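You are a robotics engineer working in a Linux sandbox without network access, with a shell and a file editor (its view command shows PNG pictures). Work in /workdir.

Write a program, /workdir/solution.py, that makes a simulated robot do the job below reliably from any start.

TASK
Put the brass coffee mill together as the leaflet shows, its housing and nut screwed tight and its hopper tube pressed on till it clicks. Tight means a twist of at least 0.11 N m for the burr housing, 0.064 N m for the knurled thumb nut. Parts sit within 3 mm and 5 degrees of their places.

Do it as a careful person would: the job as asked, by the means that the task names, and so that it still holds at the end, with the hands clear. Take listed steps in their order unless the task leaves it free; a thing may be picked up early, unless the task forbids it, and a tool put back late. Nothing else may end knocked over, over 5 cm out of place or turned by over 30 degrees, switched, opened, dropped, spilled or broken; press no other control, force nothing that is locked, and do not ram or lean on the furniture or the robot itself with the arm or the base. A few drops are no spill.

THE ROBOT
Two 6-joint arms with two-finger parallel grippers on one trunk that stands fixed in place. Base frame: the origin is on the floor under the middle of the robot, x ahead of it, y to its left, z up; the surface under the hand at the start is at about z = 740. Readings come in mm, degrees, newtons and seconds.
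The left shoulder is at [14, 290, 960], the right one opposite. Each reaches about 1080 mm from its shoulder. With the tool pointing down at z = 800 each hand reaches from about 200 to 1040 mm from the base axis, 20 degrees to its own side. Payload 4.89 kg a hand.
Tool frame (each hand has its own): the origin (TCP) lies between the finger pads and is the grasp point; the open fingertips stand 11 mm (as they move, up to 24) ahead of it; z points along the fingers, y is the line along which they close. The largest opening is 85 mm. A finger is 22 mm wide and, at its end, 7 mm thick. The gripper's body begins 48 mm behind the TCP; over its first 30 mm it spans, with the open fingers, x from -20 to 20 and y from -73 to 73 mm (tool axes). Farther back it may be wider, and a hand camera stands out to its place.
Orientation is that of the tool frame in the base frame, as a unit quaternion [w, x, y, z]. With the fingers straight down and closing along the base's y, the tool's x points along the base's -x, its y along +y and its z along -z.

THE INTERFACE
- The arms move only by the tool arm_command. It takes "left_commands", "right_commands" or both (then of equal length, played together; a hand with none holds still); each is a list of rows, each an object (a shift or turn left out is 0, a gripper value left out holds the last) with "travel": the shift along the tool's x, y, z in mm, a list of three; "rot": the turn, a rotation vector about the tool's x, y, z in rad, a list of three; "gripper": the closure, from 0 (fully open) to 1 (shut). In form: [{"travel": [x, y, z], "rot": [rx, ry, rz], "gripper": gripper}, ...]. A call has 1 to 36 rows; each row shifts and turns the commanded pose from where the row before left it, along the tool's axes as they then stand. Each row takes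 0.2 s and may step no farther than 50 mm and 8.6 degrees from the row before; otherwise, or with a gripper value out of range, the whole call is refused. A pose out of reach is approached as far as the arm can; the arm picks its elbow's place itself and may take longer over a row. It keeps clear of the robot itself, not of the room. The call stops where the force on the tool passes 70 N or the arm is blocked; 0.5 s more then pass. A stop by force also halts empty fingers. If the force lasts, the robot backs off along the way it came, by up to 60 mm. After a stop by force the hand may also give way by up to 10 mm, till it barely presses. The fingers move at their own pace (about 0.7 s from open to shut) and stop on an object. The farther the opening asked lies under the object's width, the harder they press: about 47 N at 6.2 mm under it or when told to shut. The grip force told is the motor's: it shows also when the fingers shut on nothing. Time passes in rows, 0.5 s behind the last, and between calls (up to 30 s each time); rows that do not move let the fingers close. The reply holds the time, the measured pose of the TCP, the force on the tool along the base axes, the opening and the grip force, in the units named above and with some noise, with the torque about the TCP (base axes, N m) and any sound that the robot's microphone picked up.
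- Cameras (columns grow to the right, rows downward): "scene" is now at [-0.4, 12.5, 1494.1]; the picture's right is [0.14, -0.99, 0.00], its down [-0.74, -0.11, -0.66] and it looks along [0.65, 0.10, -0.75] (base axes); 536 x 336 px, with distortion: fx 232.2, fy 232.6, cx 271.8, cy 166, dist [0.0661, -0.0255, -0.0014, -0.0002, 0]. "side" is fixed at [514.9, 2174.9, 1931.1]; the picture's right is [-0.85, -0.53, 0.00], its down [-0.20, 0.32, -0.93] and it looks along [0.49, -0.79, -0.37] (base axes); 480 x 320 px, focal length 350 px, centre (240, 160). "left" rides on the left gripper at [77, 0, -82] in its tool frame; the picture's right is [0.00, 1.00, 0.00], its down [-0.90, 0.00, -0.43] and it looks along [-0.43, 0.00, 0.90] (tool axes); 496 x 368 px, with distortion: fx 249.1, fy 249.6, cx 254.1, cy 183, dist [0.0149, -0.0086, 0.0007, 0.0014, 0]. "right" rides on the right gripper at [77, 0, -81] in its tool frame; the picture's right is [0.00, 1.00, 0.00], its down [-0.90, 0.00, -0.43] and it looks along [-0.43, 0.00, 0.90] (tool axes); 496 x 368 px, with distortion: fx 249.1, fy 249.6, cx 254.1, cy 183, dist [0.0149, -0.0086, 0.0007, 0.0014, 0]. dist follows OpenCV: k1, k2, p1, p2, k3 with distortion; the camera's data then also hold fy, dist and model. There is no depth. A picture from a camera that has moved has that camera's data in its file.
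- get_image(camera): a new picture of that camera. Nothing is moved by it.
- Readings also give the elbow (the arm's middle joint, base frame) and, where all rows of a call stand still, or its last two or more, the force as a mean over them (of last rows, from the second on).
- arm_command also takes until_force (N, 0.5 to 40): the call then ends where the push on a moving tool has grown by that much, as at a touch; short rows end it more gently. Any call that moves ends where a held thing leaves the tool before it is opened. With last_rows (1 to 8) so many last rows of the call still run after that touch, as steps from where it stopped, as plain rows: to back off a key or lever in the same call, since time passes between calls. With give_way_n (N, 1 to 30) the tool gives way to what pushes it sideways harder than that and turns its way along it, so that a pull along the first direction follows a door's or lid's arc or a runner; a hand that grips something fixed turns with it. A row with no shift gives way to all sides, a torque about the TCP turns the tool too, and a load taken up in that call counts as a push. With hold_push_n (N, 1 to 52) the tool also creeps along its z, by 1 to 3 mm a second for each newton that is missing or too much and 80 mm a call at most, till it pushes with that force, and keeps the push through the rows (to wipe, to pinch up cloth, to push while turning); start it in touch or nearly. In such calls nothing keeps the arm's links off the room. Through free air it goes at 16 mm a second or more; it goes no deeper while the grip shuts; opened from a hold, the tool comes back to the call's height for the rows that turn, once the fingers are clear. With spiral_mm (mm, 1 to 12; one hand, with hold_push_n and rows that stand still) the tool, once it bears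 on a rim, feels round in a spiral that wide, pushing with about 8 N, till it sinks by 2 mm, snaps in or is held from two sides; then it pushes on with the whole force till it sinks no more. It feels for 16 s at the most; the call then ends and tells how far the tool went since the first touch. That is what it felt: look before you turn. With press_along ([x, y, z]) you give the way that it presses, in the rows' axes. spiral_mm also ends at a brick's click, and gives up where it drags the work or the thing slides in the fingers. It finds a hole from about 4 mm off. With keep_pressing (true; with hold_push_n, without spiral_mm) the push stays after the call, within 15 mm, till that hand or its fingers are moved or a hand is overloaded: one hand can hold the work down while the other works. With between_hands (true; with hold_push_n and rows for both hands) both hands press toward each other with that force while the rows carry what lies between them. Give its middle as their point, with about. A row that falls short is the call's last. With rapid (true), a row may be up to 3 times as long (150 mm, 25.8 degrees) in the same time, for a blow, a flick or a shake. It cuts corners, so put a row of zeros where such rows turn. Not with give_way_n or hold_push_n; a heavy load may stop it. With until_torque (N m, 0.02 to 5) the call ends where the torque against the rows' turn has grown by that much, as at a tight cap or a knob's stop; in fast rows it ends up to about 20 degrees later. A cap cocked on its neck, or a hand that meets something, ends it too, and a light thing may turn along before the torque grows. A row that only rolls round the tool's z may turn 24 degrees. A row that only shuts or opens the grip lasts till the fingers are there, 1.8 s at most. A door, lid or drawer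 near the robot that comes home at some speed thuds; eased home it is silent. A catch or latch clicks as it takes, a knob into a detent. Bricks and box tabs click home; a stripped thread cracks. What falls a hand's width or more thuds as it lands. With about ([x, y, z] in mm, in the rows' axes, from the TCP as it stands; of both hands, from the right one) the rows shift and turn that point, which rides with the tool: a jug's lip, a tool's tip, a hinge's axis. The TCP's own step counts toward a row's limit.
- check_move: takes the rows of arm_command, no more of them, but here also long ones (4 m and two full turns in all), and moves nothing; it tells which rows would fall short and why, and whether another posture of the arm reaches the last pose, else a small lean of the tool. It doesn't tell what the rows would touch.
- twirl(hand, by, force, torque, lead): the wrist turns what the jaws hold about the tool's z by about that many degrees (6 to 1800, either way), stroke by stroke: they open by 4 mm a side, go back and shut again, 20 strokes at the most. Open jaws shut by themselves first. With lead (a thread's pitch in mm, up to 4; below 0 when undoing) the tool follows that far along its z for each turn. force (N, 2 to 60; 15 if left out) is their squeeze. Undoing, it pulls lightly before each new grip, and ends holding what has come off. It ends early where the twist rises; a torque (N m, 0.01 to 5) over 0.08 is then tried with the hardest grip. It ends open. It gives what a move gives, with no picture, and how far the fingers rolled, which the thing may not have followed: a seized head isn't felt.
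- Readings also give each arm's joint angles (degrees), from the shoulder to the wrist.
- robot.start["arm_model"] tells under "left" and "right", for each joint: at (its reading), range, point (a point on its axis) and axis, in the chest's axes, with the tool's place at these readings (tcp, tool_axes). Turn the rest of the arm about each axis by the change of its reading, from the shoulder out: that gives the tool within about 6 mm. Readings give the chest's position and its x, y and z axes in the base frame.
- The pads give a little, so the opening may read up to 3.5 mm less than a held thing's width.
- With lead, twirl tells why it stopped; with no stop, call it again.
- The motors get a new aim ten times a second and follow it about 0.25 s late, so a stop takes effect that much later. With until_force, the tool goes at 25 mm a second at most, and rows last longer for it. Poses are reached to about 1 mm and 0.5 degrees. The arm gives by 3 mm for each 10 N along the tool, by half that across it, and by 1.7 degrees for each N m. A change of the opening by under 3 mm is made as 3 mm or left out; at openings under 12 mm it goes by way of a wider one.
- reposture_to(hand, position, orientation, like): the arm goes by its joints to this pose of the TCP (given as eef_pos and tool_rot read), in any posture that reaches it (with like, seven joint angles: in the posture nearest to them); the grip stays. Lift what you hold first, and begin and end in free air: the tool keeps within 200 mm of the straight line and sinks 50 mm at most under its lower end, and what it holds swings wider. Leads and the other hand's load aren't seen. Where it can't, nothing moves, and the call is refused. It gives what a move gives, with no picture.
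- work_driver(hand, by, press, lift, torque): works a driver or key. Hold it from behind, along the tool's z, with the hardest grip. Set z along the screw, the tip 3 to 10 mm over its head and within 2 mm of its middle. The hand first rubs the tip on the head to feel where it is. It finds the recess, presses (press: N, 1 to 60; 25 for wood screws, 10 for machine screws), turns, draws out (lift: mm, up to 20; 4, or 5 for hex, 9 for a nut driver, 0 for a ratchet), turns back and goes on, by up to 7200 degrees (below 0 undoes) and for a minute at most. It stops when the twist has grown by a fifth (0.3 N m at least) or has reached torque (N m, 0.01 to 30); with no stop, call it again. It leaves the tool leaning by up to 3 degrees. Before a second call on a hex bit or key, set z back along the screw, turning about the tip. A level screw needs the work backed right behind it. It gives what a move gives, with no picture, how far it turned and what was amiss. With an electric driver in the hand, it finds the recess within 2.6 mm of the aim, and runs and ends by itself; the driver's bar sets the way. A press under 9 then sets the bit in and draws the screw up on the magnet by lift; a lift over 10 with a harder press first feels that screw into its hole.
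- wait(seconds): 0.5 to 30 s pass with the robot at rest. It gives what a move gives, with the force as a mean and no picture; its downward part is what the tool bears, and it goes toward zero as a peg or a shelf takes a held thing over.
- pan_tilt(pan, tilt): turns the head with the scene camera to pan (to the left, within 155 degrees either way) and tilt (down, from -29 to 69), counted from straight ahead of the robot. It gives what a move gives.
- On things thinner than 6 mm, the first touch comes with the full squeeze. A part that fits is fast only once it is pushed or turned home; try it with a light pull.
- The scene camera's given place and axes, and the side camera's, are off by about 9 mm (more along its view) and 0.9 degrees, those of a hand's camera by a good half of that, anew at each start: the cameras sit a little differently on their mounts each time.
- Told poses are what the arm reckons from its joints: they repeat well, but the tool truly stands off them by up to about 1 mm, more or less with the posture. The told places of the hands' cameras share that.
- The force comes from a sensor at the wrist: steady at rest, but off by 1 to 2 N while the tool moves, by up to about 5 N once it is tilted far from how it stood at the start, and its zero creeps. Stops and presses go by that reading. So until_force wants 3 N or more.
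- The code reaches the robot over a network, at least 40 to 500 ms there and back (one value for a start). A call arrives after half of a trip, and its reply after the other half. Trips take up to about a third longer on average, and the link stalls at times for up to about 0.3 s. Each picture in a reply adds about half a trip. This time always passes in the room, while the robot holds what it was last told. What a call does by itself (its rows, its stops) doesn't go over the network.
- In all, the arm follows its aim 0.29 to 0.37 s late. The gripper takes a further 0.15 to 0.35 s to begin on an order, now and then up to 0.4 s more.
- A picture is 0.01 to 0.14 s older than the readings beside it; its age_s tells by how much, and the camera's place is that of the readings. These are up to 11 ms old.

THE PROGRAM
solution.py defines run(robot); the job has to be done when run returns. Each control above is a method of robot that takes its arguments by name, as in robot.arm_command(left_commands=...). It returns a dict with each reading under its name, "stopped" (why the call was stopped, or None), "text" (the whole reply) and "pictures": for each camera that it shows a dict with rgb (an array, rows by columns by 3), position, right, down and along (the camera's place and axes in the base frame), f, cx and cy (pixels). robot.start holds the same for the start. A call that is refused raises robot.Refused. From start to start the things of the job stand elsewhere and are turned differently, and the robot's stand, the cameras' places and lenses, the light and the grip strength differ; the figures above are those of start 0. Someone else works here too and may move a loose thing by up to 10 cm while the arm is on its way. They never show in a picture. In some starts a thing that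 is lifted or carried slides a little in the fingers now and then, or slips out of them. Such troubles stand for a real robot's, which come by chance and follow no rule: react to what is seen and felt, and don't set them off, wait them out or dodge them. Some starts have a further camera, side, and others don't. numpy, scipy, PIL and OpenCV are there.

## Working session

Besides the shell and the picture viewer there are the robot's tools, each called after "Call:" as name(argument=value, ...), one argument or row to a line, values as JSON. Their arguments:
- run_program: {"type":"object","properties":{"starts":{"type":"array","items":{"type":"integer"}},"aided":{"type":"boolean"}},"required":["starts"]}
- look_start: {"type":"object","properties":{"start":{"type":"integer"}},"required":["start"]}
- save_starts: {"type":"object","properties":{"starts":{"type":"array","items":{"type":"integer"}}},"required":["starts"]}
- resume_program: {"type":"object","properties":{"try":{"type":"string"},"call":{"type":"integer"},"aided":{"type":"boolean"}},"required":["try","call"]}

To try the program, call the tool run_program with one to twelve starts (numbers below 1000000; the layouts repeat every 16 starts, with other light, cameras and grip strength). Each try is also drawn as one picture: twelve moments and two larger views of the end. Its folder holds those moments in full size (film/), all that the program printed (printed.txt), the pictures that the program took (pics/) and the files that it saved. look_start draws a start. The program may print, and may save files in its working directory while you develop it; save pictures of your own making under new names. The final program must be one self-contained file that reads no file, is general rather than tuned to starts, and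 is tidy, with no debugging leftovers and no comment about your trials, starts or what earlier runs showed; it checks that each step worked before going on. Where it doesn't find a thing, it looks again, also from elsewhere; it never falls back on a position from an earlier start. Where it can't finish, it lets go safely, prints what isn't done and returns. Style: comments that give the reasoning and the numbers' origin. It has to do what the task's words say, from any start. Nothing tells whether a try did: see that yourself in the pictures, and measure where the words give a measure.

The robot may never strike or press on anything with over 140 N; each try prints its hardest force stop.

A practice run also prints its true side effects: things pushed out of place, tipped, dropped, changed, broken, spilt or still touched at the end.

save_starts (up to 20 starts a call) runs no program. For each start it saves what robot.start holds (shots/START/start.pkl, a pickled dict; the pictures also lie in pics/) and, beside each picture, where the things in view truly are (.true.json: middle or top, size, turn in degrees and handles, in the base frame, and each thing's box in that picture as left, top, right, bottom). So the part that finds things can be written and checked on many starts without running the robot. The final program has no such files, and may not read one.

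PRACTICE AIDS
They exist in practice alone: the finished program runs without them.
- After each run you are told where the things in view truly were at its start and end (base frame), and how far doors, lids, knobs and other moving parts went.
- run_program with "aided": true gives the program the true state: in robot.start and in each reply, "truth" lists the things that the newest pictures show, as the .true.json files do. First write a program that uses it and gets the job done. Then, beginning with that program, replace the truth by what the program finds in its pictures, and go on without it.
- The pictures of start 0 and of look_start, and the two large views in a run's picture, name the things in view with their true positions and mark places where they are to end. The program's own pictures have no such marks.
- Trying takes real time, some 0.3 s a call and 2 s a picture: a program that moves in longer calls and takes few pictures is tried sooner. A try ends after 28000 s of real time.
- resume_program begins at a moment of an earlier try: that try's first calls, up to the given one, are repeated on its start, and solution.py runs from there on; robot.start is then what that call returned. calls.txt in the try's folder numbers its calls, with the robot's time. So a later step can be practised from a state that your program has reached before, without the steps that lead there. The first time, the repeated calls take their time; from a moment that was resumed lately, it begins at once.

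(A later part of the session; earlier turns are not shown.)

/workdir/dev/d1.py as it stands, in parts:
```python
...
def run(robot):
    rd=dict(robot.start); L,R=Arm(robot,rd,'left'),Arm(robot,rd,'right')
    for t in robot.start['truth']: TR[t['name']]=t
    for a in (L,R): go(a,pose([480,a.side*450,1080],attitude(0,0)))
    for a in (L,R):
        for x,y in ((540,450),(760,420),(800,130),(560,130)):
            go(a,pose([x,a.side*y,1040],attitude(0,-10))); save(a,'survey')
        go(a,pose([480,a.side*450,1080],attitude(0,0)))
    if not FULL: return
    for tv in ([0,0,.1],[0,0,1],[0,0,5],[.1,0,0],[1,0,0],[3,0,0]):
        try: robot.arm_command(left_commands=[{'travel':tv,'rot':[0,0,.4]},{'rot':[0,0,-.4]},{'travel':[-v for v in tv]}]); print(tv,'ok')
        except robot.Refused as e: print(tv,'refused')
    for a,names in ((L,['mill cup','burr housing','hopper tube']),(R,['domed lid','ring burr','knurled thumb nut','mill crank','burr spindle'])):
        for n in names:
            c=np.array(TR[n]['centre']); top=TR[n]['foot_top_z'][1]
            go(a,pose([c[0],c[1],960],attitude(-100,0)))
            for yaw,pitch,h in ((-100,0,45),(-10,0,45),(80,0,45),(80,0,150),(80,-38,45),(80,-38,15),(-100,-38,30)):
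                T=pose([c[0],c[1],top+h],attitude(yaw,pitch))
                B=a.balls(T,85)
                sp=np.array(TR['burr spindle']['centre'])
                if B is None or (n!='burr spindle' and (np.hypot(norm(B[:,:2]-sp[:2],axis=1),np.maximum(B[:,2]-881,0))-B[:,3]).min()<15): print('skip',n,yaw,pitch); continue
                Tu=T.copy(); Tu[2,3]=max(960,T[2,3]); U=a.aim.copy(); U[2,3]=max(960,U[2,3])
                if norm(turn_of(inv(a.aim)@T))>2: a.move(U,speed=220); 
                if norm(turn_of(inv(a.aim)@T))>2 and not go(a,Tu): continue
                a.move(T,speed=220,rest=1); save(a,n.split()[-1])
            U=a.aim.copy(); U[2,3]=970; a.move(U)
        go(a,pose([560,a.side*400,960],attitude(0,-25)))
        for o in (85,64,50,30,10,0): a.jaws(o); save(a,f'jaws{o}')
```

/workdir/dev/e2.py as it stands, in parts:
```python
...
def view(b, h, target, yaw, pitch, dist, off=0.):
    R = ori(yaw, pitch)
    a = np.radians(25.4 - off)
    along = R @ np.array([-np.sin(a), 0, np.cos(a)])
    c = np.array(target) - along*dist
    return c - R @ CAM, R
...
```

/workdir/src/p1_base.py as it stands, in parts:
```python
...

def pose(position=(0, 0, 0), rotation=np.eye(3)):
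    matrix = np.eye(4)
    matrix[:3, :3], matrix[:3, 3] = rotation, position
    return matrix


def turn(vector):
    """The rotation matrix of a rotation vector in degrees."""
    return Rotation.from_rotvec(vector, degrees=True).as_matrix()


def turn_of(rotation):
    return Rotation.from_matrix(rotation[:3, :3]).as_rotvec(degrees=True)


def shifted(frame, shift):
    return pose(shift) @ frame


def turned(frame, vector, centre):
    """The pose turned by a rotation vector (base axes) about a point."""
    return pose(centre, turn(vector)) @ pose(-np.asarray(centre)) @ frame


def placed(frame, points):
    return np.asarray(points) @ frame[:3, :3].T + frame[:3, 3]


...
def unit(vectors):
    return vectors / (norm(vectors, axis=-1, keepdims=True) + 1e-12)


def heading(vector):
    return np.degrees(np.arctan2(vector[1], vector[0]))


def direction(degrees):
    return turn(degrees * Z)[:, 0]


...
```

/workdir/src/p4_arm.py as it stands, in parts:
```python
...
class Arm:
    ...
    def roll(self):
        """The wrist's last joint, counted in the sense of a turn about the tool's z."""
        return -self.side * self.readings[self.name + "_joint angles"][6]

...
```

```bash
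cd /workdir
cat > src/p2_shapes.py <<'E'

# ------------------------------------------------------------------------------------ shapes

EDGE_SPACING = 1.5


def circle(radius, height, count):
    angles = np.linspace(0, 2 * np.pi, count, endpoint=False)
    return np.c_[radius * np.cos(angles), radius * np.sin(angles), np.full(count, height)]


def straight_edge(start, end):
    """Points along a straight edge, its corners left out, each with the edge's direction."""
    count = max(2, int(norm(end - start) / EDGE_SPACING))
    points = start + np.outer((np.arange(count) + 1) / (count + 1), end - start)
    return np.c_[points, np.tile(unit(end - start), (count, 1))]


class Turned:
    """A solid of revolution. Its outline lists (radius, height), up the outside and down the inside."""
    CELL = 0.2

    def __init__(self, stuff, outline, offset=0.0):
        self.stuff, self.outline, self.offset = stuff, np.array(outline, float), offset * X
        self.sides = list(zip(self.outline, np.roll(self.outline, -1, 0)))
        self.hulls = [np.vstack([circle(*low, 20), circle(*high, 20)]) + self.offset
                      for low, high in self.sides if high[1] > low[1]]
        ways = unit(np.roll(self.outline, -1, 0) - self.outline)
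        sharp = (ways * np.roll(ways, 1, 0)).sum(1) < np.cos(np.radians(25))
        rims = np.vstack([circle(r, z, max(20, int(2 * np.pi * r / EDGE_SPACING)))
                          for r, z in self.outline[sharp] if r > 0])
        self.rims = np.c_[rims + self.offset, unit(np.cross(Z, rims))]
        cells = np.round(self.outline / self.CELL).astype(np.int32)
        self.section = cv2.fillPoly(np.zeros(cells.max(0)[::-1] + 3, np.uint8), [cells], 1)
        self.section = cv2.erode(self.section, np.ones((3, 3), np.uint8)) > 0

    def edges(self, eye):
        """The rims, and the lines along which the flanks turn away from the eye."""
        eye, edges = eye - self.offset, [self.rims]
        for (r0, z0), (r1, z1) in self.sides:
            if z1 - z0 < 2:
                continue
            cosine = (r0 + (eye[2] - z0) * (r1 - r0) / (z1 - z0)) / (norm(eye[:2]) + 1e-9)
            for sign in (-1, 1) if abs(cosine) < 1 else ():
                out = direction(heading(eye) + sign * np.degrees(np.arccos(cosine)))
                edges.append(straight_edge(self.offset + r0 * out + z0 * Z, self.offset + r1 * out + z1 * Z))
        return np.vstack(edges)

    def contains(self, points):
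        column = np.round(norm((points - self.offset)[..., :2], axis=-1) / self.CELL).astype(int)
        row = np.round(points[..., 2] / self.CELL).astype(int)
        rows, columns = self.section.shape
        return (row > 0) & self.section[np.clip(row, 0, rows - 1), np.minimum(column, columns - 1)]


class Box:
    def __init__(self, stuff, x, y, z):
        self.stuff = stuff
        self.low, self.high = np.sort([x, y, z]).T
        corners = np.array([(a, b, c) for a in x for b in y for c in z], float)
        self.hulls = [corners]
        self.rims = np.vstack([straight_edge(a, b) for i, a in enumerate(corners) for b in corners[:i]
                               if np.count_nonzero(a != b) == 1])

    def edges(self, eye):
        return self.rims

    def contains(self, points):
        return ((points > self.low + 0.1) & (points < self.high - 0.1)).all(-1)


def fingertip(opening):
    """How far the fingertips stand ahead of the TCP; the linkage draws them back as they open."""
    return np.interp(opening, [0, 17, 38, 51, 68, 85], [24.2, 24.5, 23.3, 21.3, 17.1, 11.0])


def finger_shape(opening):
    tip, side = fingertip(opening), opening / 2
    boxes = [(11, 0, 7.5, 37.5, 0), (7.5, 7.5, 14, 40, 4), (19.5, 2, 60, 75, 40)]
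    return [Box("dark", (-half, half), (sign * (side + inner), sign * (side + outer)), (tip - back, tip - front))
            for half, inner, outer, back, front in boxes for sign in (-1, 1)]


# The parts' sizes were measured by triangulation in close pictures.
KNOB_REACH = 68.5
SHAPES = {
    "cup": [Turned("brass", [(0, 0), (33, 0), (33, 3), (25.5, 7), (25.5, 45), (22.5, 45), (22.5, 3), (0, 3)])],
    "housing": [Turned("brass", [(17, 0), (22.3, 0), (22.3, 8), (25.5, 8), (25.5, 25), (22.5, 25), (22.5, 33),
                                 (20.4, 33), (20.4, 19.5), (17, 19.5)]),
                Turned("steel", [(4, 2), (6.5, 2), (6.5, 15), (4, 15)])],
    "spindle": [Turned("steel", [(0, 0), (3, 1), (3, 14), (0, 14)]),
                Turned("dark", [(0, 14), (14, 14), (8, 36), (0, 36)]),
                Turned("steel", [(0, 36), (4.4, 36), (4.4, 112), (0, 112)]),
                Box("steel", (-3.1, 3.1), (-3.1, 3.1), (112, 123)),
                Turned("steel", [(0, 123), (3, 123), (3, 136), (0, 136)])],
    "ring": [Turned("steel", [(15, 0), (20, 0), (20, 24), (10.5, 24)])],
    "tube": [Turned("brass", [(22.7, 0), (25.5, 0), (25.5, 75), (22.7, 75)])],
    "lid": [Turned("brass", [(19, 0), (22, 0), (22, 6), (25.5, 6), (25.5, 14), (16, 18.5), (4.7, 21), (4.7, 14), (19, 10)])],
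    "crank": [Box("steel", (-8, 8), (-8, 8), (0, 13)),
              Box("dark", (-3.3, 3.3), (-3.3, 3.3), (0, 13)),
              Box("steel", (8, 74), (-6, 6), (0, 3)),
              Turned("dark", [(0, 3), (9.5, 3), (9.5, 29), (6, 32), (0, 32)], KNOB_REACH)],
    "nut": [Turned("brass", [(3, 0), (10, 0), (10, 13), (3, 13)])],
    "block": [Box("wood", (-35, 35), (-35, 35), (0, 19))],
}

E
cat > src/p3_vision.py <<'E'

# ------------------------------------------------------------------------------ edge fitting

def sample(image, pixels):
    """The image's values at an array of (column, row) pairs."""
    flat = pixels.reshape(len(pixels), -1, 2).astype(np.float32)
    values = cv2.remap(image, flat, None, cv2.INTER_LINEAR)
    return values.reshape(pixels.shape[:-1] + image.shape[2:])


class View:
    """A picture of a hand camera, with all that is needed to measure in it."""

    def __init__(self, picture, mount, tool, opening):
        self.rgb = np.asarray(picture["rgb"], np.float32)
        axes = np.array([picture["right"], picture["down"], picture["along"]]).T
        self.told = pose(picture["position"], Rotation.from_matrix(axes).as_matrix())
        self.mount, self.tool = mount, tool
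        self.fingers = (finger_shape(opening), tool)
        self.focal = np.array([picture["f"], picture.get("fy", picture["f"])])
        self.centre = np.array([picture["cx"], picture["cy"]])
        self.distortion = np.array(picture.get("dist", np.zeros(5)), float)

    @property
    def pose(self):
        return self.told @ self.mount

    def project(self, points):
        local = placed(inv(self.pose), points)
        depth = np.maximum(local[..., 2], 1.0)
        # Far outside the picture the distortion formula folds back, hence the clipping.
        x, y = np.clip(local[..., 0] / depth, -1.6, 1.6), np.clip(local[..., 1] / depth, -1.6, 1.6)
        k1, k2, p1, p2, k3 = self.distortion
        r2 = x * x + y * y
        gain = 1 + r2 * (k1 + r2 * (k2 + r2 * k3))
        bent = np.stack([x * gain + 2 * p1 * x * y + p2 * (r2 + 2 * x * x),
                         y * gain + p1 * (r2 + 2 * y * y) + 2 * p2 * x * y], -1)
        return bent * self.focal + self.centre

    def on_level(self, pixel, height):
        """The point at that height which is seen at the pixel."""
        ideal = cv2.undistortPoints(((pixel - self.centre) / self.focal).reshape(1, 1, 2), np.eye(3), self.distortion)
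        ray = self.pose[:3, :3] @ np.append(ideal, 1)
        return self.pose[:3, 3] + ray * (height - self.pose[2, 3]) / min(ray[2], -1e-3)

    def shows(self, pixels, margin=2):
        return ((pixels >= margin) & (pixels <= np.array(self.rgb.shape[1::-1]) - 1 - margin)).all(-1)

    @cached_property
    def slopes(self):
        """Products of the colour gradients (xx, xy, yy), in units of the picture's own grain."""
        smooth = cv2.GaussianBlur(self.rgb, (0, 0), 0.7)
        dx, dy = cv2.Scharr(smooth, -1, 1, 0), cv2.Scharr(smooth, -1, 0, 1)
        products = np.dstack([(dx * dx).sum(2), (dx * dy).sum(2), (dy * dy).sum(2)])
        return products / max(np.median(products[..., 0] + products[..., 2]), 48.0 ** 2)

    def slope(self, pixels, normals):
        """How steeply the colour changes across each normal; pixels has a row of places per normal."""
        nx, ny = normals[:, :1], normals[:, 1:]
        xx, xy, yy = np.moveaxis(sample(self.slopes, pixels), -1, 0)
        return np.sqrt(np.maximum(xx * nx * nx + 2 * xy * nx * ny + yy * ny * ny, 0))

    def edge_at(self, pixels, normals):
        """From 0 to 1: how clearly an edge with these normals runs through the pixels."""
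        clear = self.slope(pixels, normals) - 1.5 * self.slope(pixels, normals[:, ::-1] * [1, -1])
        return np.maximum(clear, 0) / (np.maximum(clear, 0) + 3)


class Contour:
    """The edges of a shape at a pose, as far as they can be seen in a view."""

    def __init__(self, view, shape, frame, others=()):
        self.view = view
        eye = view.pose[:3, 3]
        self.edges = np.vstack([solid.edges(placed(inv(frame), eye)) for solid in shape])
        points = placed(frame, self.edges[:, :3])
        steps = np.r_[0.7, np.arange(1.5, 40, 1.5), np.arange(40, 160, 3.0)]
        sight = points[:, None] + unit(eye - points)[:, None] * steps[:, None]
        seen = view.shows(view.project(points), 5)
        for solids, where in [(shape, frame), view.fingers, *others]:
            for solid in solids:
                seen[seen] = ~solid.contains(placed(inv(where), sight[seen])).any(1)
        self.edges = self.edges[seen]
        self.put(frame)

    def put(self, frame):
        """Sets pixels and normals, and pull: pixels along the normal per mm of each base axis."""
        self.points = placed(frame, self.edges[:, :3])
        self.pixels = self.view.project(self.points)
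        per_mm = np.stack([self.view.project(self.points + axis) - self.pixels for axis in (X, Y, Z)], -1)
        along = np.einsum("nij,nj->ni", per_mm, self.edges[:, 3:] @ frame[:3, :3].T)
        self.normals = unit(along[:, ::-1] * [1, -1])
        self.pull = np.einsum("ni,nij->nj", self.normals, per_mm)
        self.per_mm = per_mm

    def support(self, shifts=np.zeros((1, 3))):
        """For each shift of the shape, the share of its edges that the picture bears out."""
        if len(self.points) < 8:
            return np.zeros(len(shifts))
        pixels = self.pixels[:, None] + np.einsum("nij,sj->nsi", self.per_mm, shifts)
        return self.view.edge_at(pixels, self.normals).mean(0)

    def gaps(self, reach):
        """Pixels along each normal to the picture's nearest strong edge, and a weight for each."""
        steps = np.arange(-reach - 1, reach + 1.1, 0.5)
        places = self.pixels[:, None] + self.normals[:, None] * steps[:, None]
        slope = self.view.slope(places, self.normals)
        before, peak, after = slope[:, :-4], slope[:, 2:-2], slope[:, 4:]
        merit = peak * np.exp(-(steps[2:-2] / reach) ** 2) * ((peak >= slope[:, 1:-3]) & (peak >= slope[:, 3:-1]))
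        best = np.arange(len(places)), merit.argmax(1)
        bend = np.maximum(2 * peak[best] - before[best] - after[best], 1e-3)
        gaps = steps[2:-2][best[1]] + np.clip((after[best] - before[best]) / (2 * bend), -0.5, 0.5)
        clear = self.view.edge_at(places[:, 2:-2][best][:, None], self.normals)[:, 0]
        return gaps, clear ** 2 * (merit[best] > 0) / (1 + (3 * gaps / reach) ** 2) ** 2

    def motion(self, centre):
        """Pixels along the normals per mm of shift and per degree of turn about a centre."""
        return np.c_[self.pull, np.radians(np.cross(self.points - centre, self.pull))]


def stepped(frame, step, centre):
    return shifted(turned(frame, step[3:], centre), step[:3])


def refine(contours, frame, play, reaches=(3, 3, 2, 2, 1.5, 1.5)):
    """Moves a pose till its contours lie on the pictures' edges. The rows of play are the shifts
    and turns (mm, degrees) by which the pose may well be wrong; it is held in all other ways."""
    play = np.atleast_2d(np.diag(play) if np.ndim(play) == 1 else play)
    contours = [contour for contour in contours if len(contour.points) >= 8]
    used = np.zeros(len(play))
    for reach in reaches:
        normal, right = np.eye(len(play)), -used
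        for contour in contours:
            contour.put(frame)
            gaps, weights = contour.gaps(reach)
            motion = contour.motion(frame[:3, 3]) @ play.T
            normal = normal + motion.T @ (motion * weights[:, None])
            right = right + motion.T @ (gaps * weights)
        step = np.linalg.solve(normal, right)
        used += step
        frame = stepped(frame, step @ play, frame[:3, 3])
    for contour in contours:
        contour.put(frame)
    return frame


def grid(first, second, reach, step):
    """Shifts along two axes, out to a reach."""
    span = np.arange(-round(reach / step), round(reach / step) + 1) * step
    pairs = np.array([(a, b) for a in span for b in span if np.hypot(a, b) <= reach + 1e-6])
    return pairs @ [first, second]


def locate(view, shape, guesses, reach, play, others=(), axes=(X, Y)):
    """The best fit of a shape within reach of any of the guessed poses, and its support."""
    pixel = norm(guesses[0][:3, 3] - view.pose[:3, 3]) / view.focal[0]
    shifts = grid(*axes, reach, max(pixel, reach / 20))
    best = None
    for guess in guesses:
        support = Contour(view, shape, guess, others).support(shifts)
        if best is None or support.max() > best[0]:
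            best = support.max(), shifted(guess, shifts[support.argmax()])
    contour = Contour(view, shape, best[1], others)
    return refine([contour], best[1], play), contour.support()[0]


def calibrate(mount, sightings, views):
    """Corrects a camera's mounting. Its fingertips, which it always sees, fix where it sits; parts
    that it saw from several places, given as (shape, pose, views), fix where it points."""
    play = np.r_[[5.0] * 3, [0.6] * 3, np.tile([10, 10, 0.5, 0, 0, 3], len(sightings))]
    frames = [frame for _, frame, _ in sightings]
    used = np.zeros(len(play))
    contours = [[Contour(view, shape, frame) for view in seen_in] for shape, frame, seen_in in sightings]
    for reach in (3, 3, 3, 2, 2, 2, 1.5, 1.5):
        normal, right = np.eye(len(play)), -used
        for index, frame in enumerate(frames):
            for contour in contours[index]:
                contour.put(frame)
                gaps, weights = contour.gaps(reach)
                camera = contour.view.pose
                motion = np.zeros((len(gaps), len(play)))
                motion[:, :6] = -contour.motion(camera[:3, 3]) @ np.kron(np.eye(2), camera[:3, :3])
                motion[:, 6 + 6 * index:12 + 6 * index] = contour.motion(frame[:3, 3])
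                motion *= play
                normal = normal + motion.T @ (motion * weights[:, None])
                right = right + motion.T @ (gaps * weights)
        step = np.linalg.solve(normal, right)
        used += step
        step = (step * play).reshape(-1, 6)
        mount[:] = mount @ pose(step[0, :3], turn(step[0, 3:]))
        frames = [stepped(frame, move, frame[:3, 3]) for frame, move in zip(frames, step[1:])]
    return frames

E
cat > dev/off.py <<'E'
# offline helpers: exec the sources, load pickled views
import glob, pickle, sys, os
for _f in sorted(glob.glob('/workdir/src/p*.py')): exec(compile(open(_f).read(), _f, 'exec'))
np.set_printoptions(precision=2, suppress=True, linewidth=170)
NAMES={'mill cup':'cup','burr housing':'housing','burr spindle':'spindle','ring burr':'ring','hopper tube':'tube','domed lid':'lid','mill crank':'crank','knurled thumb nut':'nut','spindle block':'block'}
HT={'cup':45,'housing':33,'spindle':136,'ring':24,'tube':75,'lid':21,'crank':32,'nut':13,'block':19}
def true_pose(t):
    n=NAMES[t['name']]; R=turn(t['yaw']*Z); c=np.array(t['centre'],float)
    if t['tilt']>45 or n=='tube' and t['foot_top_z'][1]-t['foot_top_z'][0]<60: R=R@turn(90*Y); return pose(c-R[:,2]*HT[n]/2,R)
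    c[2]=t['foot_top_z'][0]
    if n=='crank': c-=35.3*R[:,0]
    return pose(c,R)
def load(f,mounts=None):
    d=pickle.load(open(f,'rb')); p=dict(d['pic'])
    if p['rgb'].ndim!=3: p['rgb']=cv2.imdecode(p['rgb'],1)
    m=d.get('mount',np.eye(4)) if mounts is None else mounts[d['arm']]
    v=View(p,m,d['tool'],d['opening']); v.arm=d['arm']; v.file=f; v.d=d; v.opening=d['opening']
    v.truth={NAMES[t['name']]:true_pose(t) for t in d.get('truth') or [] if t['name'] in NAMES}
    return v
def tile(v,contours,half=None,size=420,label='',centre=None,gaps=True):
    px=np.vstack([c.pixels for c in contours]); c=(px.min(0)+px.max(0))/2 if centre is None else np.array(centre,float)
    half=half or (px.max(0)-px.min(0)).max()/2+8; s=size/(2*half)
    A=np.array([[-s,0,size/2+s*c[0]],[0,-s,size/2+s*c[1]]])
    im=cv2.warpAffine((255*(v.rgb[...,::-1]/255)**.8).astype(np.uint8),A,(size,size),flags=cv2.INTER_CUBIC)
    for k,cn in enumerate(contours):
        for p in cn.pixels@A[:,:2].T+A[:,2]: cv2.circle(im,tuple(np.round(p*16).astype(int).tolist()),14,[(255,0,0),(255,0,255),(0,0,255),(255,255,0)][k%4],-1,cv2.LINE_AA,4)
    cv2.putText(im,label,(3,13),0,.45,(0,255,255),1,cv2.LINE_AA); return im
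def sheet(ims,cols,out='/tmp/m.png'):
    H=max(i.shape[0] for i in ims); W=max(i.shape[1] for i in ims); M=np.zeros((-(-len(ims)//cols)*H,cols*W,3),np.uint8)
    for k,im in enumerate(ims): M[k//cols*H:k//cols*H+im.shape[0],k%cols*W:k%cols*W+im.shape[1]]=im
    cv2.imwrite(out,M)
E
cat > dev/m1.py <<'E'
exec(open('dev/off.py').read())
from scipy.optimize import least_squares
import time
M={'left':np.eye(4),'right':np.eye(4)}
V=[load(f,M) for f in sorted(glob.glob('runs/025_start12/v*.pkl'))]
tag={'cup':'cup','housing':'housing','tube':'tube','lid':'lid','ring':'burr','nut':'nut','crank':'crank','spindle':'spindle','block':'spindle'}
own={n:[v for v in V if v.file.endswith(t+'.pkl')] for n,t in tag.items()}
F={}
for arm,names in (('left',['cup']),('right',['nut','ring','lid'])):
    obs=[]
    for n in names:
        for v in own[n]:
            t=time.time(); T,s=locate(v,SHAPES[n],[shifted(v.truth[n],z*Z) for z in (-5,0,5)],12,[10,10,5,0,0,0])
            top=placed(T,[0,0,HT[n]]); obs.append((v,placed(v.truth[n],[0,0,HT[n]]),v.project(top)))
    def res(x):
        M[arm][:]=pose(x[:3],turn(x[3:])); return np.r_[np.concatenate([v.project(P)-u for v,P,u in obs]),x/[5,5,5,.6,.6,.6]]
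    r=least_squares(res,np.zeros(6),diff_step=1e-3,x_scale=1.); res(r.x); print(arm,r.x,np.abs(r.fun).max(),time.time()-t)
    if arm=='left': names=['cup','housing']
    fr=calibrate(M[arm],[(SHAPES[n],own[n][-1].truth[n],own[n]) for n in names],[])
    print(M[arm][:3,3],turn_of(M[arm]))
    for n,T in zip(names,fr):
        F[n]=T; print(n,T[:3,3])
        for v in own[n]:
            T1,s=locate(v,SHAPES[n],[T],2,[10,10,0,0,0,0]); T2,s2=locate(v,SHAPES[n],[T],2,[10,10,10,0,0,0]); print('    ',T1[:2,3]-T[:2,3],T2[:3,3]-T[:3,3],round(s,2))
pickle.dump((M,F),open('/tmp/cal12.pkl','wb'))
sheet([tile(v,[Contour(v,SHAPES[n],F[n])],size=380) for k in (0,5) for n in F for v in own[n][k+(n=='housing'):][:1]],5)
E
python3 dev/m1.py
```

```text
left [-4.71 -0.28 -4.06  0.17  0.07  0.42] 0.9412928429303173 0.203902006149292
[-4.37  0.49 -3.79] [ 0.43 -0.03  0.88]
cup [673.91 194.65 740.01]
     [-0.15 -0.01] [-0.17 -0.19 -0.35] 0.78
     [ 0.06 -0.04] [ 0.23 -0.06 -0.38] 0.79
     [-0.08  0.08] [-0.06  0.28 -0.39] 0.77
     [ 0.09 -0.08] [ 0.1   0.08 -0.51] 0.75
     [-0.   0.1] [0.   0.07 0.57] 0.73
     [ 0.15 -0.04] [ 0.16 -0.05  0.28] 0.76
     [-0.01 -0.01] [-0.02 -0.02  0.11] 0.73
housing [681.87 350.06 740.06]
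     [0.02 0.  ] [0.09 0.03 0.52] 0.67
     [-0.01  0.32] [-0.    0.34 -0.05] 0.7
     [-0.04  0.02] [-0.14  0.68 -0.82] 0.62
     [-0.21 -0.46] [-0.31  0.29 -1.6 ] 0.67
     [-0.16 -0.25] [-0.12 -0.29  0.2 ] 0.54
     [-0.17 -0.01] [-0.36  0.18 -0.67] 0.4
     [ 0.07 -0.03] [ 0.11 -0.09  0.26] 0.78
right [ 0.87  0.89  3.94 -0.28 -0.17 -0.39] 0.9902940237323605 0.142866849899292
[0.37 0.07 3.07] [-0.44 -0.03 -0.66]
nut [ 736.12 -366.03  739.55]
     [ 0.07 -0.1 ] [-0.76 -5.01 -8.22] 0.8
     [-0.07 -0.08] [ 4.3  -0.74 -7.49] 0.77
     [ 0.02 -0.05] [ 0.81  4.84 -8.4 ] 0.78
     [0.14 0.15] [  0.48   3.93 -12.6 ] 0.84
     [-0.13  0.75] [-0.12  0.79 -9.81] 0.91
     [0.03 0.6 ] [ 0.13  0.63 -8.33] 0.87
     [-0.1  -0.74] [-0.23 -0.86 -9.64] 0.89
ring [ 562.64 -187.3   739.58]
     [-0.09  0.02] [-0.17 -0.77 -1.81] 0.66
     [ 0.2  -0.09] [ 0.45 -0.1  -0.61] 0.54
     [0.01 0.38] [ 0.13  0.7  -0.7 ] 0.57
     [ 0.02 -0.06] [ 0.12  0.61 -2.59] 0.77
     [ 0.1  -0.01] [ 0.12  0.14 -1.21] 0.89
     [-0.12 -0.12] [-0.09 -0.11 -0.76] 0.86
     [-0.15  0.02] [-0.19 -0.1  -0.9 ] 0.9
lid [612.35 -44.07 739.4 ]
     [-0.    0.08] [-0.02  0.03 -0.1 ] 0.77
     [-0.05  0.04] [ 0.03  0.03 -0.16] 0.77
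     [-0.04 -0.04] [-0.05 -0.1   0.12] 0.78
     [ 0.01 -0.09] [ 0.05  0.21 -0.9 ] 0.81
     [ 0.02 -0.01] [ 0.02 -0.03  0.25] 0.85
     [0.02 0.04] [ 0.02 -0.01  0.38] 0.84
     [ 0.05 -0.09] [ 0.06 -0.06  0.3 ] 0.83
```

View /tmp/m.png

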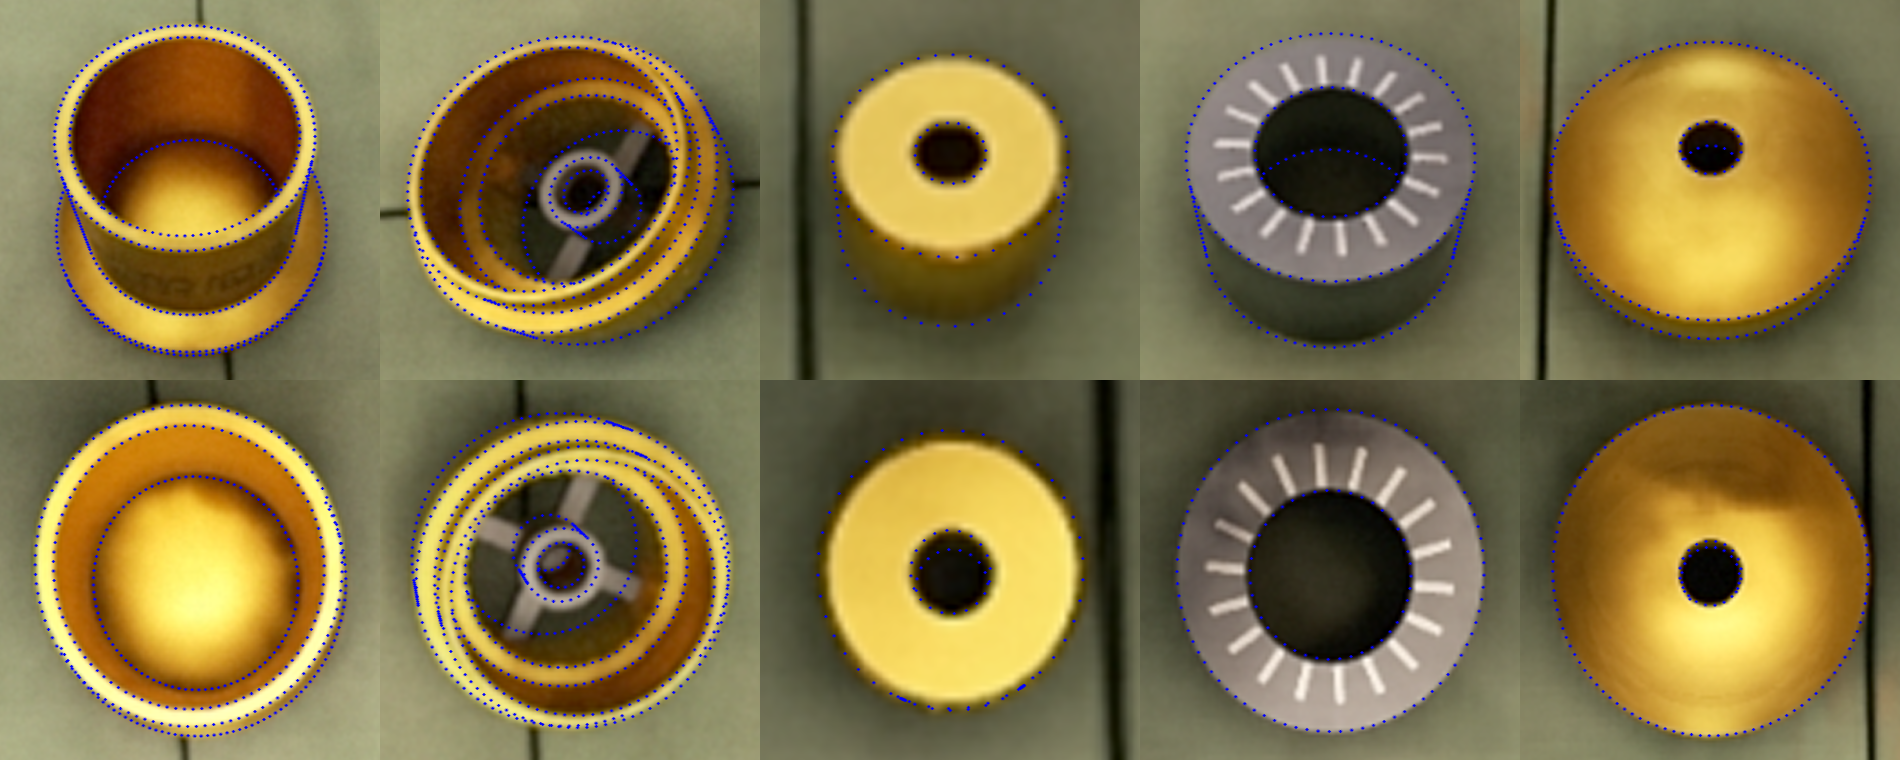

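```bash
cd /workdir; python3 - <<'E'
s=open('src/p2_shapes.py').read()
s=s.replace("[(3, 0), (10, 0), (10, 13), (3, 13)]","[(3, 0), (9.3, 0), (9.3, 13), (3, 13)]")
open('src/p2_shapes.py','w').write(s)
E
cat > dev/m2.py <<'E'
exec(open('dev/off.py').read())
M,F=pickle.load(open('/tmp/cal12.pkl','rb'))
V=[load(f,M) for f in sorted(glob.glob('runs/025_start12/v*.pkl'))]
tag={'cup':'cup','housing':'housing','tube':'tube','lid':'lid','ring':'burr','nut':'nut','crank':'crank','spindle':'spindle','block':'spindle'}
own={n:[v for v in V if v.file.endswith(t+'.pkl')] for n,t in tag.items()}
def rings(n,T,views,others=()):
    cs=[Contour(v,SHAPES[n],T,others) for v in views]
    for so in SHAPES[n]:
        if not isinstance(so,Turned): continue
        for r,z in so.outline:
            A=[];b=[];w=[]
            for c in cs:
                if len(c.points)<8: continue
                L=c.edges[:,:3]-so.offset; m=(abs(norm(L[:,:2],axis=1)-r)<.01)&(abs(L[:,2]-z)<.01)
                g,ww=c.gaps(3); out=unit(L*[1,1,0])@T[:3,:3].T
                A.append(np.c_[(c.pull*out).sum(1),c.pull@T[:3,2]][m]); b.append(g[m]); w.append(ww[m])
            A,b,w=np.vstack(A),np.concatenate(b),np.concatenate(w)
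            if len(b)<5: continue
            N=A.T@(A*w[:,None])+np.eye(2)*.3; x=np.linalg.solve(N,A.T@(b*w))
            print(f'  {n} ({r},{z}) -> ({r+x[0]:.2f},{z+x[1]:.2f}) n={len(b)} w={w.mean():.2f}')
if __name__=='__main__':
  for arm,names in (('left',['cup','housing']),('right',['nut','ring','lid'])):
    for k in range(2):
        for n in names: F[n][2,3]=740
        F.update(zip(names,calibrate(M[arm],[(SHAPES[n],F[n],own[n]) for n in names],[])))
    print(arm,M[arm][:3,3],turn_of(M[arm]))
    for n in names: print(n,F[n][:3,3]); rings(n,F[n],own[n])
  for n in ('tube','crank','block','spindle'):
    v=own[n][-1]; o=[(SHAPES['block'],F['block'])] if n=='spindle' else []
    T,s=locate(v,SHAPES[n],[v.truth[n] if n!='block' else shifted(v.truth['spindle'],-5*Z)],3,[5,5,0,0,0,5],o)
    F[n]=refine([Contour(v,SHAPES[n],T,o) for v in own[n]],T,[5,5,0,0,0,5]); print(n,F[n][:3,3]); rings(n,F[n],own[n],o)
  pickle.dump((M,F),open('/tmp/cal12.pkl','wb'))
  ims=[tile(v,[Contour(v,SHAPES[n],F[n])],size=480) for n,k in (('crank',0),('crank',1),('crank',2),('crank',5),('spindle',0),('spindle',2)) for v in [own[n][k]]]
  for v in V[-6:][0::4]:
    sh,T=v.fingers; ims.append(tile(v,[Contour(v,sh,T)],size=480,half=130,centre=(300,265)))
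  sheet(ims,4)
E
python3 dev/m2.py
```

```text
left [-4.31  0.5  -3.79] [ 0.44 -0.05  0.91]
cup [673.91 194.65 740.01]
  cup (33.0,0.0) -> (32.71,1.58) n=221 w=0.29
  cup (33.0,3.0) -> (32.86,2.87) n=598 w=0.41
  cup (25.5,7.0) -> (25.26,6.83) n=169 w=0.70
  cup (25.5,45.0) -> (25.53,44.86) n=742 w=0.73
  cup (22.5,45.0) -> (22.64,44.78) n=658 w=0.65
  cup (22.5,3.0) -> (23.62,1.16) n=450 w=0.03
housing [681.89 350.06 740.08]
  housing (17.0,0.0) -> (17.39,-0.73) n=213 w=0.10
  housing (22.3,0.0) -> (21.65,0.28) n=41 w=0.04
  housing (25.5,8.0) -> (25.01,7.85) n=284 w=0.09
  housing (25.5,25.0) -> (25.56,25.06) n=525 w=0.56
  housing (22.5,25.0) -> (22.57,25.34) n=284 w=0.52
  housing (22.5,33.0) -> (22.44,33.02) n=572 w=0.22
  housing (20.4,33.0) -> (20.45,33.10) n=522 w=0.52
  housing (20.4,19.5) -> (20.40,18.74) n=276 w=0.25
  housing (17.0,19.5) -> (16.96,19.10) n=358 w=0.40
  housing (4.0,2.0) -> (3.81,1.93) n=39 w=0.13
  housing (6.5,2.0) -> (6.52,2.92) n=87 w=0.05
  housing (6.5,15.0) -> (6.59,14.82) n=180 w=0.24
  housing (4.0,15.0) -> (4.34,15.93) n=140 w=0.27
right [0.51 0.14 3.12] [-0.43 -0.09 -0.65]
nut [ 736.1  -366.08  739.55]
  nut (3.0,0.0) -> (3.28,0.27) n=40 w=0.19
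  nut (9.3,0.0) -> (9.31,-0.72) n=119 w=0.33
  nut (9.3,13.0) -> (9.36,12.88) n=266 w=0.80
  nut (3.0,13.0) -> (3.02,13.02) n=140 w=0.86
ring [ 562.66 -187.3   739.64]
  ring (15.0,0.0) -> (15.56,-0.21) n=69 w=0.03
  ring (20.0,0.0) -> (19.95,0.93) n=148 w=0.28
  ring (20.0,24.0) -> (19.87,23.85) n=581 w=0.49
  ring (10.5,24.0) -> (10.81,23.84) n=301 w=0.48
lid [612.37 -44.06 739.46]
  lid (25.5,6.0) -> (24.91,4.58) n=166 w=0.26
  lid (25.5,14.0) -> (25.54,13.91) n=742 w=0.59
  lid (4.7,21.0) -> (4.73,20.93) n=140 w=0.86
  lid (4.7,14.0) -> (4.79,14.82) n=82 w=0.30
tube [747.17 115.92 765.  ]
  tube (22.7,0.0) -> (23.23,0.01) n=140 w=0.31
  tube (25.5,0.0) -> (25.28,0.04) n=353 w=0.36
  tube (25.5,75.0) -> (25.47,74.96) n=294 w=0.46
  tube (22.7,75.0) -> (22.83,75.08) n=14 w=0.45
crank [ 864.24 -196.19  740.  ]
  crank (9.5,3.0) -> (8.92,1.93) n=103 w=0.07
  crank (9.5,29.0) -> (9.46,27.65) n=234 w=0.29
  crank (6.0,32.0) -> (6.04,32.01) n=150 w=0.38
block [755.86 -66.3  740.  ]
spindle [755.81 -66.04 745.  ]
  spindle (14.0,14.0) -> (14.16,13.87) n=149 w=0.51
  spindle (8.0,36.0) -> (7.46,35.67) n=77 w=0.32
  spindle (4.4,36.0) -> (4.28,35.68) n=31 w=0.51
  spindle (4.4,112.0) -> (4.34,112.23) n=39 w=0.23
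  spindle (3.0,123.0) -> (3.14,123.64) n=34 w=0.15
  spindle (3.0,136.0) -> (2.55,135.31) n=60 w=0.10
```

View /tmp/m.png

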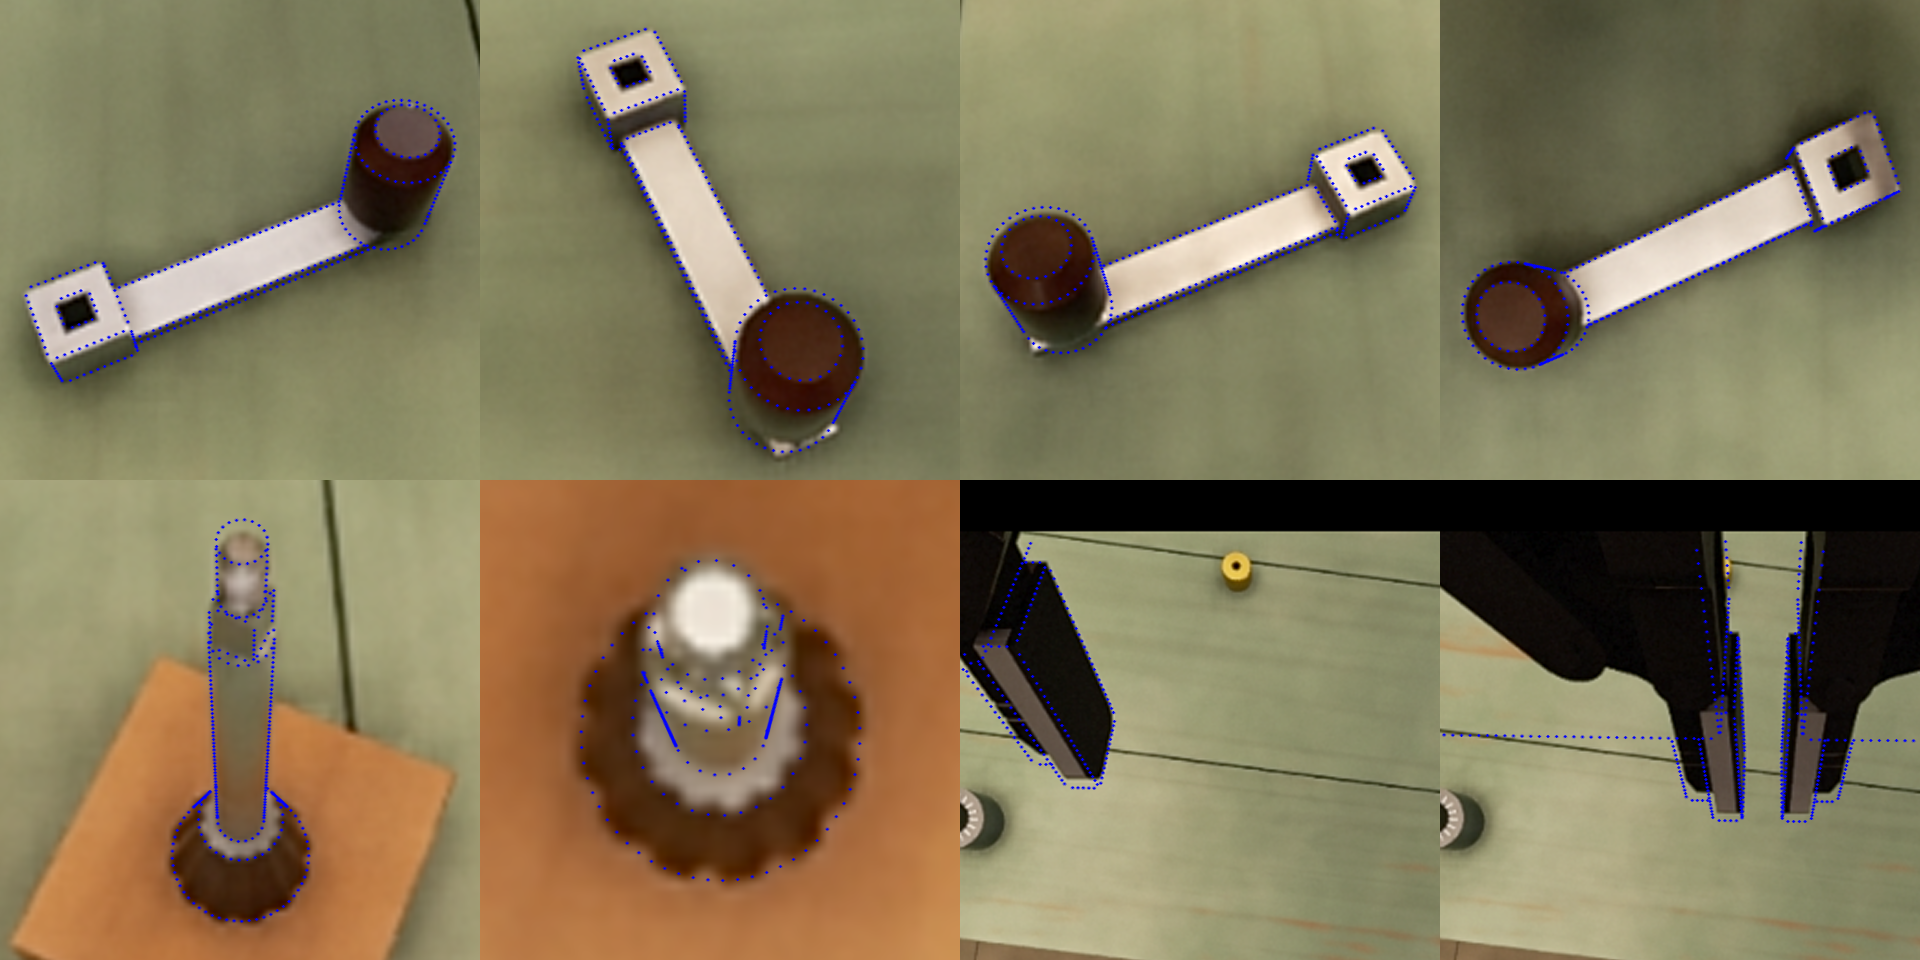

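```bash
cd /workdir; cat > dev/m3.py <<'E'
exec(open('dev/off.py').read())
M,F=pickle.load(open('/tmp/cal12.pkl','rb'))
V=[load(f,M) for f in sorted(glob.glob('runs/025_start12/v*.pkl'))]
class Lines:
    def __init__(s,*L): s.rims=np.vstack([straight_edge(np.array(a,float),np.array(b,float)) for a,b in L])
    def edges(s,e): return s.rims
    def contains(s,p): return np.zeros(p.shape[:-1],bool)
def pads(o):
    t,h=fingertip(o),o/2
    L=[((10.2,h+.5,t-2.3),(10.2,h+7,t-2.3)),((-11,h,t-36),(-11,h,t-7)),((-6,h,t),(6,h,t)),((11,h+7.5,t-12),(11,h+7.5,t-5))]
    return [Lines((a,b),(np.array(a)*[1,-1,1],np.array(b)*[1,-1,1])) for a,b in L]
for v in V:
    if 'jaws' in v.file or 'survey' in v.file:
        v.fingers=([],v.tool); sh=pads(v.opening)
        T=refine([Contour(v,sh,v.tool)],v.tool,[5,5,5,0,0,0]); o=[]
        for s in sh:
            c=Contour(v,[s],v.tool) if len(s.rims)>7 else None
            if c: g,w=c.gaps(3); n=len(g)//2; o+= [(g*w)[:n].sum()/(w[:n].sum()+1e-9),(g*w)[n:].sum()/(w[n:].sum()+1e-9)]
        print(v.arm,v.opening,(inv(v.tool)@T)[:3,3],np.array(o))
E
python3 dev/m3.py
```

```text
left 85.2 [ 0.05  0.18 -0.39] [-0.89  0.27 -0.36 -0.32 -0.79 -0.59  2.19 -2.87]
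left 85.2 [ 0.13 -0.08 -0.31] [-0.55  0.12  0.05  0.32 -0.18  0.26  2.48 -2.28]
left 85.2 [ 0.35 -0.12 -0.48] [-0.37 -0.5  -0.1   0.64 -0.29  0.36  2.18 -1.78]
left 85.2 [ 0.09 -0.1  -0.1 ] [-0.59 -0.01  0.1   0.33  0.    0.13  2.51 -2.22]
right 85.2 [0.22 0.03 0.44] [ 1.24 -0.13 -0.36  0.02  0.54 -0.3   1.97 -2.12]
right 85.2 [-0.11  0.07  0.53] [ 0.73  0.22 -0.09 -0.34  0.51 -0.53  2.25 -2.64]
right 85.2 [-0.04  0.8   0.21] [ 0.29  1.16 -1.86 -1.95 -1.25 -1.24  0.83  0.  ]
right 85.2 [ 0.63  0.16 -0.44] [ 0.81  0.2  -1.17  0.26 -0.56  0.37  1.   -1.59]
left 85.2 [ 0.09  0.09 -0.07] [-0.2  -0.38 -0.22 -0.07 -0.38 -0.35  2.09 -2.52]
left 64.4 [ 0.01  0.2  -0.01] [-0.29 -0.15 -0.39 -0.36 -0.41 -0.44  1.94 -2.83]
left 50.4 [ 0.14  0.2  -0.46] [-0.36  0.07 -0.49 -0.3  -0.62 -0.2   1.72 -2.73]
left 30.4 [ 0.56  0.16 -0.88] [-0.09 -0.11 -0.59 -0.13 -0.66 -0.17  1.73 -2.65]
left 10.4 [ 2.17  0.07 -3.3 ] [ 0.11 -0.15 -0.67 -0.07 -0.83 -0.16  1.61 -2.8 ]
left 0.0 [-0.05  0.2   0.08] [-0.02 -0.04 -1.16 -1.16 -0.05 -0.05 -2.73  0.  ]
right 85.2 [ 0.3  -0.1  -0.48] [ 0.09  0.69 -0.17  0.52 -0.22  0.8   1.95 -1.61]
right 64.4 [ 0.12 -0.1  -0.28] [ 0.13  0.47  0.11  0.29  0.11  0.47  2.31 -1.88]
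right 50.4 [ 0.12 -0.14 -0.66] [-0.35  0.66  0.22  0.34 -0.06  0.66  2.44 -1.67]
right 30.4 [ 0.12 -0.15 -0.4 ] [-0.1   0.4   0.25  0.39  0.27  0.4   2.54 -1.64]
right 10.4 [ 0.82 -0.17 -1.25] [ 0.13  0.08  0.29  0.41 -0.03  0.74  2.68 -1.72]
right 0.0 [-0.23  0.69  0.08] [-0.25  0.33 -1.06 -1.06 -1.28 -1.28 -0.95  0.  ]
```

```bash
cd /workdir; python3 - <<'E'
s=open('src/p2_shapes.py').read()
a=s.index('class Box:'); 
s=s[:a]+'''class Wire:
    """Bare straight edges, given as pairs of ends."""
    hulls = ()

    def __init__(self, *pairs):
        self.rims = np.vstack([straight_edge(*np.array(pair, float)) for pair in pairs])

    def edges(self, eye):
        return self.rims

    def contains(self, points):
        return np.zeros(points.shape[:-1], bool)


class Box(Wire):
    def __init__(self, x, y, z):
        corners = np.array([(a, b, c) for a in x for b in y for c in z], float)
        super().__init__(*[(a, b) for i, a in enumerate(corners) for b in corners[:i] if (a != b).sum() == 1])
        self.hulls, self.low, self.high = [corners], corners.min(0), corners.max(0)

    def contains(self, points):
        return ((points > self.low + 0.1) & (points < self.high - 0.1)).all(-1)


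def fingertip(opening):
    """How far the fingertips stand ahead of the TCP; the linkage draws them back as they open."""
    return np.interp(opening, [0, 17, 38, 51, 68, 85], [24.2, 24.5, 23.3, 21.3, 17.1, 11.0])


def finger_shape(opening):
    """Pads, their backs and the links behind them: what the fingers hide from the camera."""
    tip, side = fingertip(opening), opening / 2
    boxes = [(11, 0, 7, 38, 0), (8, 7, 14, 42, 4), (14, 1, 22, 75, 39), (19, 22, 60, 75, 52)]
    return [Box((-half, half), (sign * (side + inner), sign * (side + outer)), (tip - back, tip - front))
            for half, inner, outer, back, front in boxes for sign in (-1, 1)]


# The edges of the wide open pads that the camera sees against the table (tool frame).
PAD_EDGES = [Wire(*[np.array(pair) * [1, sign, 1] for sign in (-1, 1) for pair in (
    [(10.3, 43, 8.5), (10.3, 48.5, 8.5)], [(-11, 42.6, -25), (-11, 42.6, 4)],
    [(-6, 42.6, 10.8), (6, 42.6, 10.8)], [(11, 49, 0), (11, 49, 6)])])]

# The parts' sizes were measured by triangulation in close pictures.
KNOB_REACH = 68.5
SQUARE_HOLE = [(3.3 * a, 3.3 * b, 14) for a, b in ((1, 1), (-1, 1), (-1, -1), (1, -1), (1, 1))]
SHAPES = {
    "cup": [Turned([(0, 0), (33, 0), (33, 3), (25.4, 6.9), (25.5, 45), (22.6, 45), (22.6, 2), (0, 2)])],
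    "housing": [Turned([(17, 0), (22.3, 0), (22.3, 8), (25.2, 8), (25.5, 25), (22.5, 25), (22.5, 33),
                        (20.4, 33), (20.4, 19), (17, 19)]),
                Turned([(3.3, 3), (6.5, 3), (6.5, 15), (4.3, 15)])],
    "spindle": [Turned([(0, 0), (3, 1), (3, 14), (14.2, 14), (7.5, 36), (4.4, 36), (4.4, 112), (0, 112)]),
                Box((-3.1, 3.1), (-3.1, 3.1), (112, 123)),
                Turned([(0, 123), (2.9, 123), (2.9, 135), (2.1, 136), (0, 136)])],
    "ring": [Turned([(15.5, 0), (20, 0), (19.9, 24), (10.8, 24)])],
    "tube": [Turned([(23, 0), (25.4, 0), (25.5, 75), (22.8, 75)])],
    "lid": [Turned([(19, 0), (22, 0), (22, 6), (25.5, 6), (25.5, 14), (16, 18.5), (4.7, 21), (4.7, 15), (19, 10)])],
    "crank": [Box((-8, 8), (-8, 8), (0, 14)), Wire(*zip(SQUARE_HOLE, SQUARE_HOLE[1:])),
              Box((8, 76), (-6, 6), (0, 3)),
              Turned([(0, 3), (7, 3), (9.5, 12), (9.5, 27), (6, 32), (0, 32)], KNOB_REACH)],
    "nut": [Turned([(3, 0), (9.5, 0), (9.4, 13), (3, 13)])],
    "block": [Box((-35, 35), (-35, 35), (0, 19))],
}
CORNERS = {name: np.vstack([hull for solid in shape for hull in solid.hulls]) for name, shape in SHAPES.items()}
MIDDLE = {name: (corners.min(0) + corners.max(0)) / 2 for name, corners in CORNERS.items()}
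HEIGHT = {name: corners[:, 2].max() for name, corners in CORNERS.items()}
BRASS = ("cup", "housing", "tube", "lid", "nut")

'''
s=s.replace("def __init__(self, stuff, outline, offset=0.0):\n        self.stuff, self.outline, self.offset = stuff, np.array","def __init__(self, outline, offset=0.0):\n        self.outline, self.offset = np.array")
open('src/p2_shapes.py','w').write(s)
E
cat > dev/m4.py <<'E'
exec(open('dev/off.py').read())
def classes(v):
    sm=cv2.GaussianBlur(v.rgb,(0,0),0.9)+8
    red=np.log(sm[...,0]/sm[...,1]); yel=np.log(sm[...,1]/sm[...,2]); light=sm[...,1]
    lit=light>0.5*np.percentile(light,70)
    green=lit&(red<=np.percentile(red[lit],15))
    for k in range(3):
        r0,y0=np.median(red[green]),np.median(yel[green]); green=lit&(abs(red-r0)<.07)&(abs(yel-y0)<.12)
    red-=r0; yel-=y0
    around=cv2.GaussianBlur(light*green,(0,0),20)/(cv2.GaussianBlur(green.astype(np.float32),(0,0),20)+1e-6)
    return red,yel,light/np.maximum(around,1),green
if __name__=='__main__':
  ims=[]
  for f in ['runs/026_start16/v003*','runs/026_start19/v007*','runs/026_start21/v004*','runs/026_start22/v008*','runs/026_start31/v003*','runs/026_start45/v005*','runs/025_start12/v007*','runs/026_start30/v003*']:
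    v=load(glob.glob(f)[0]); red,yel,sh,green=classes(v)
    im=np.full(v.rgb.shape,60,np.uint8); im[green]=(60,130,60); im[sh<.55]=0; im[(yel<-.09)&(red-yel>.2)]=(255,255,255); im[red>.36]=(30,60,200); im[(yel>.35)&(yel>red*.9)]=(0,220,255)
    ims+= [im[::-1,::-1]]
  sheet(ims,4)
E
python3 dev/m4.py
```

```text
(no output)
```

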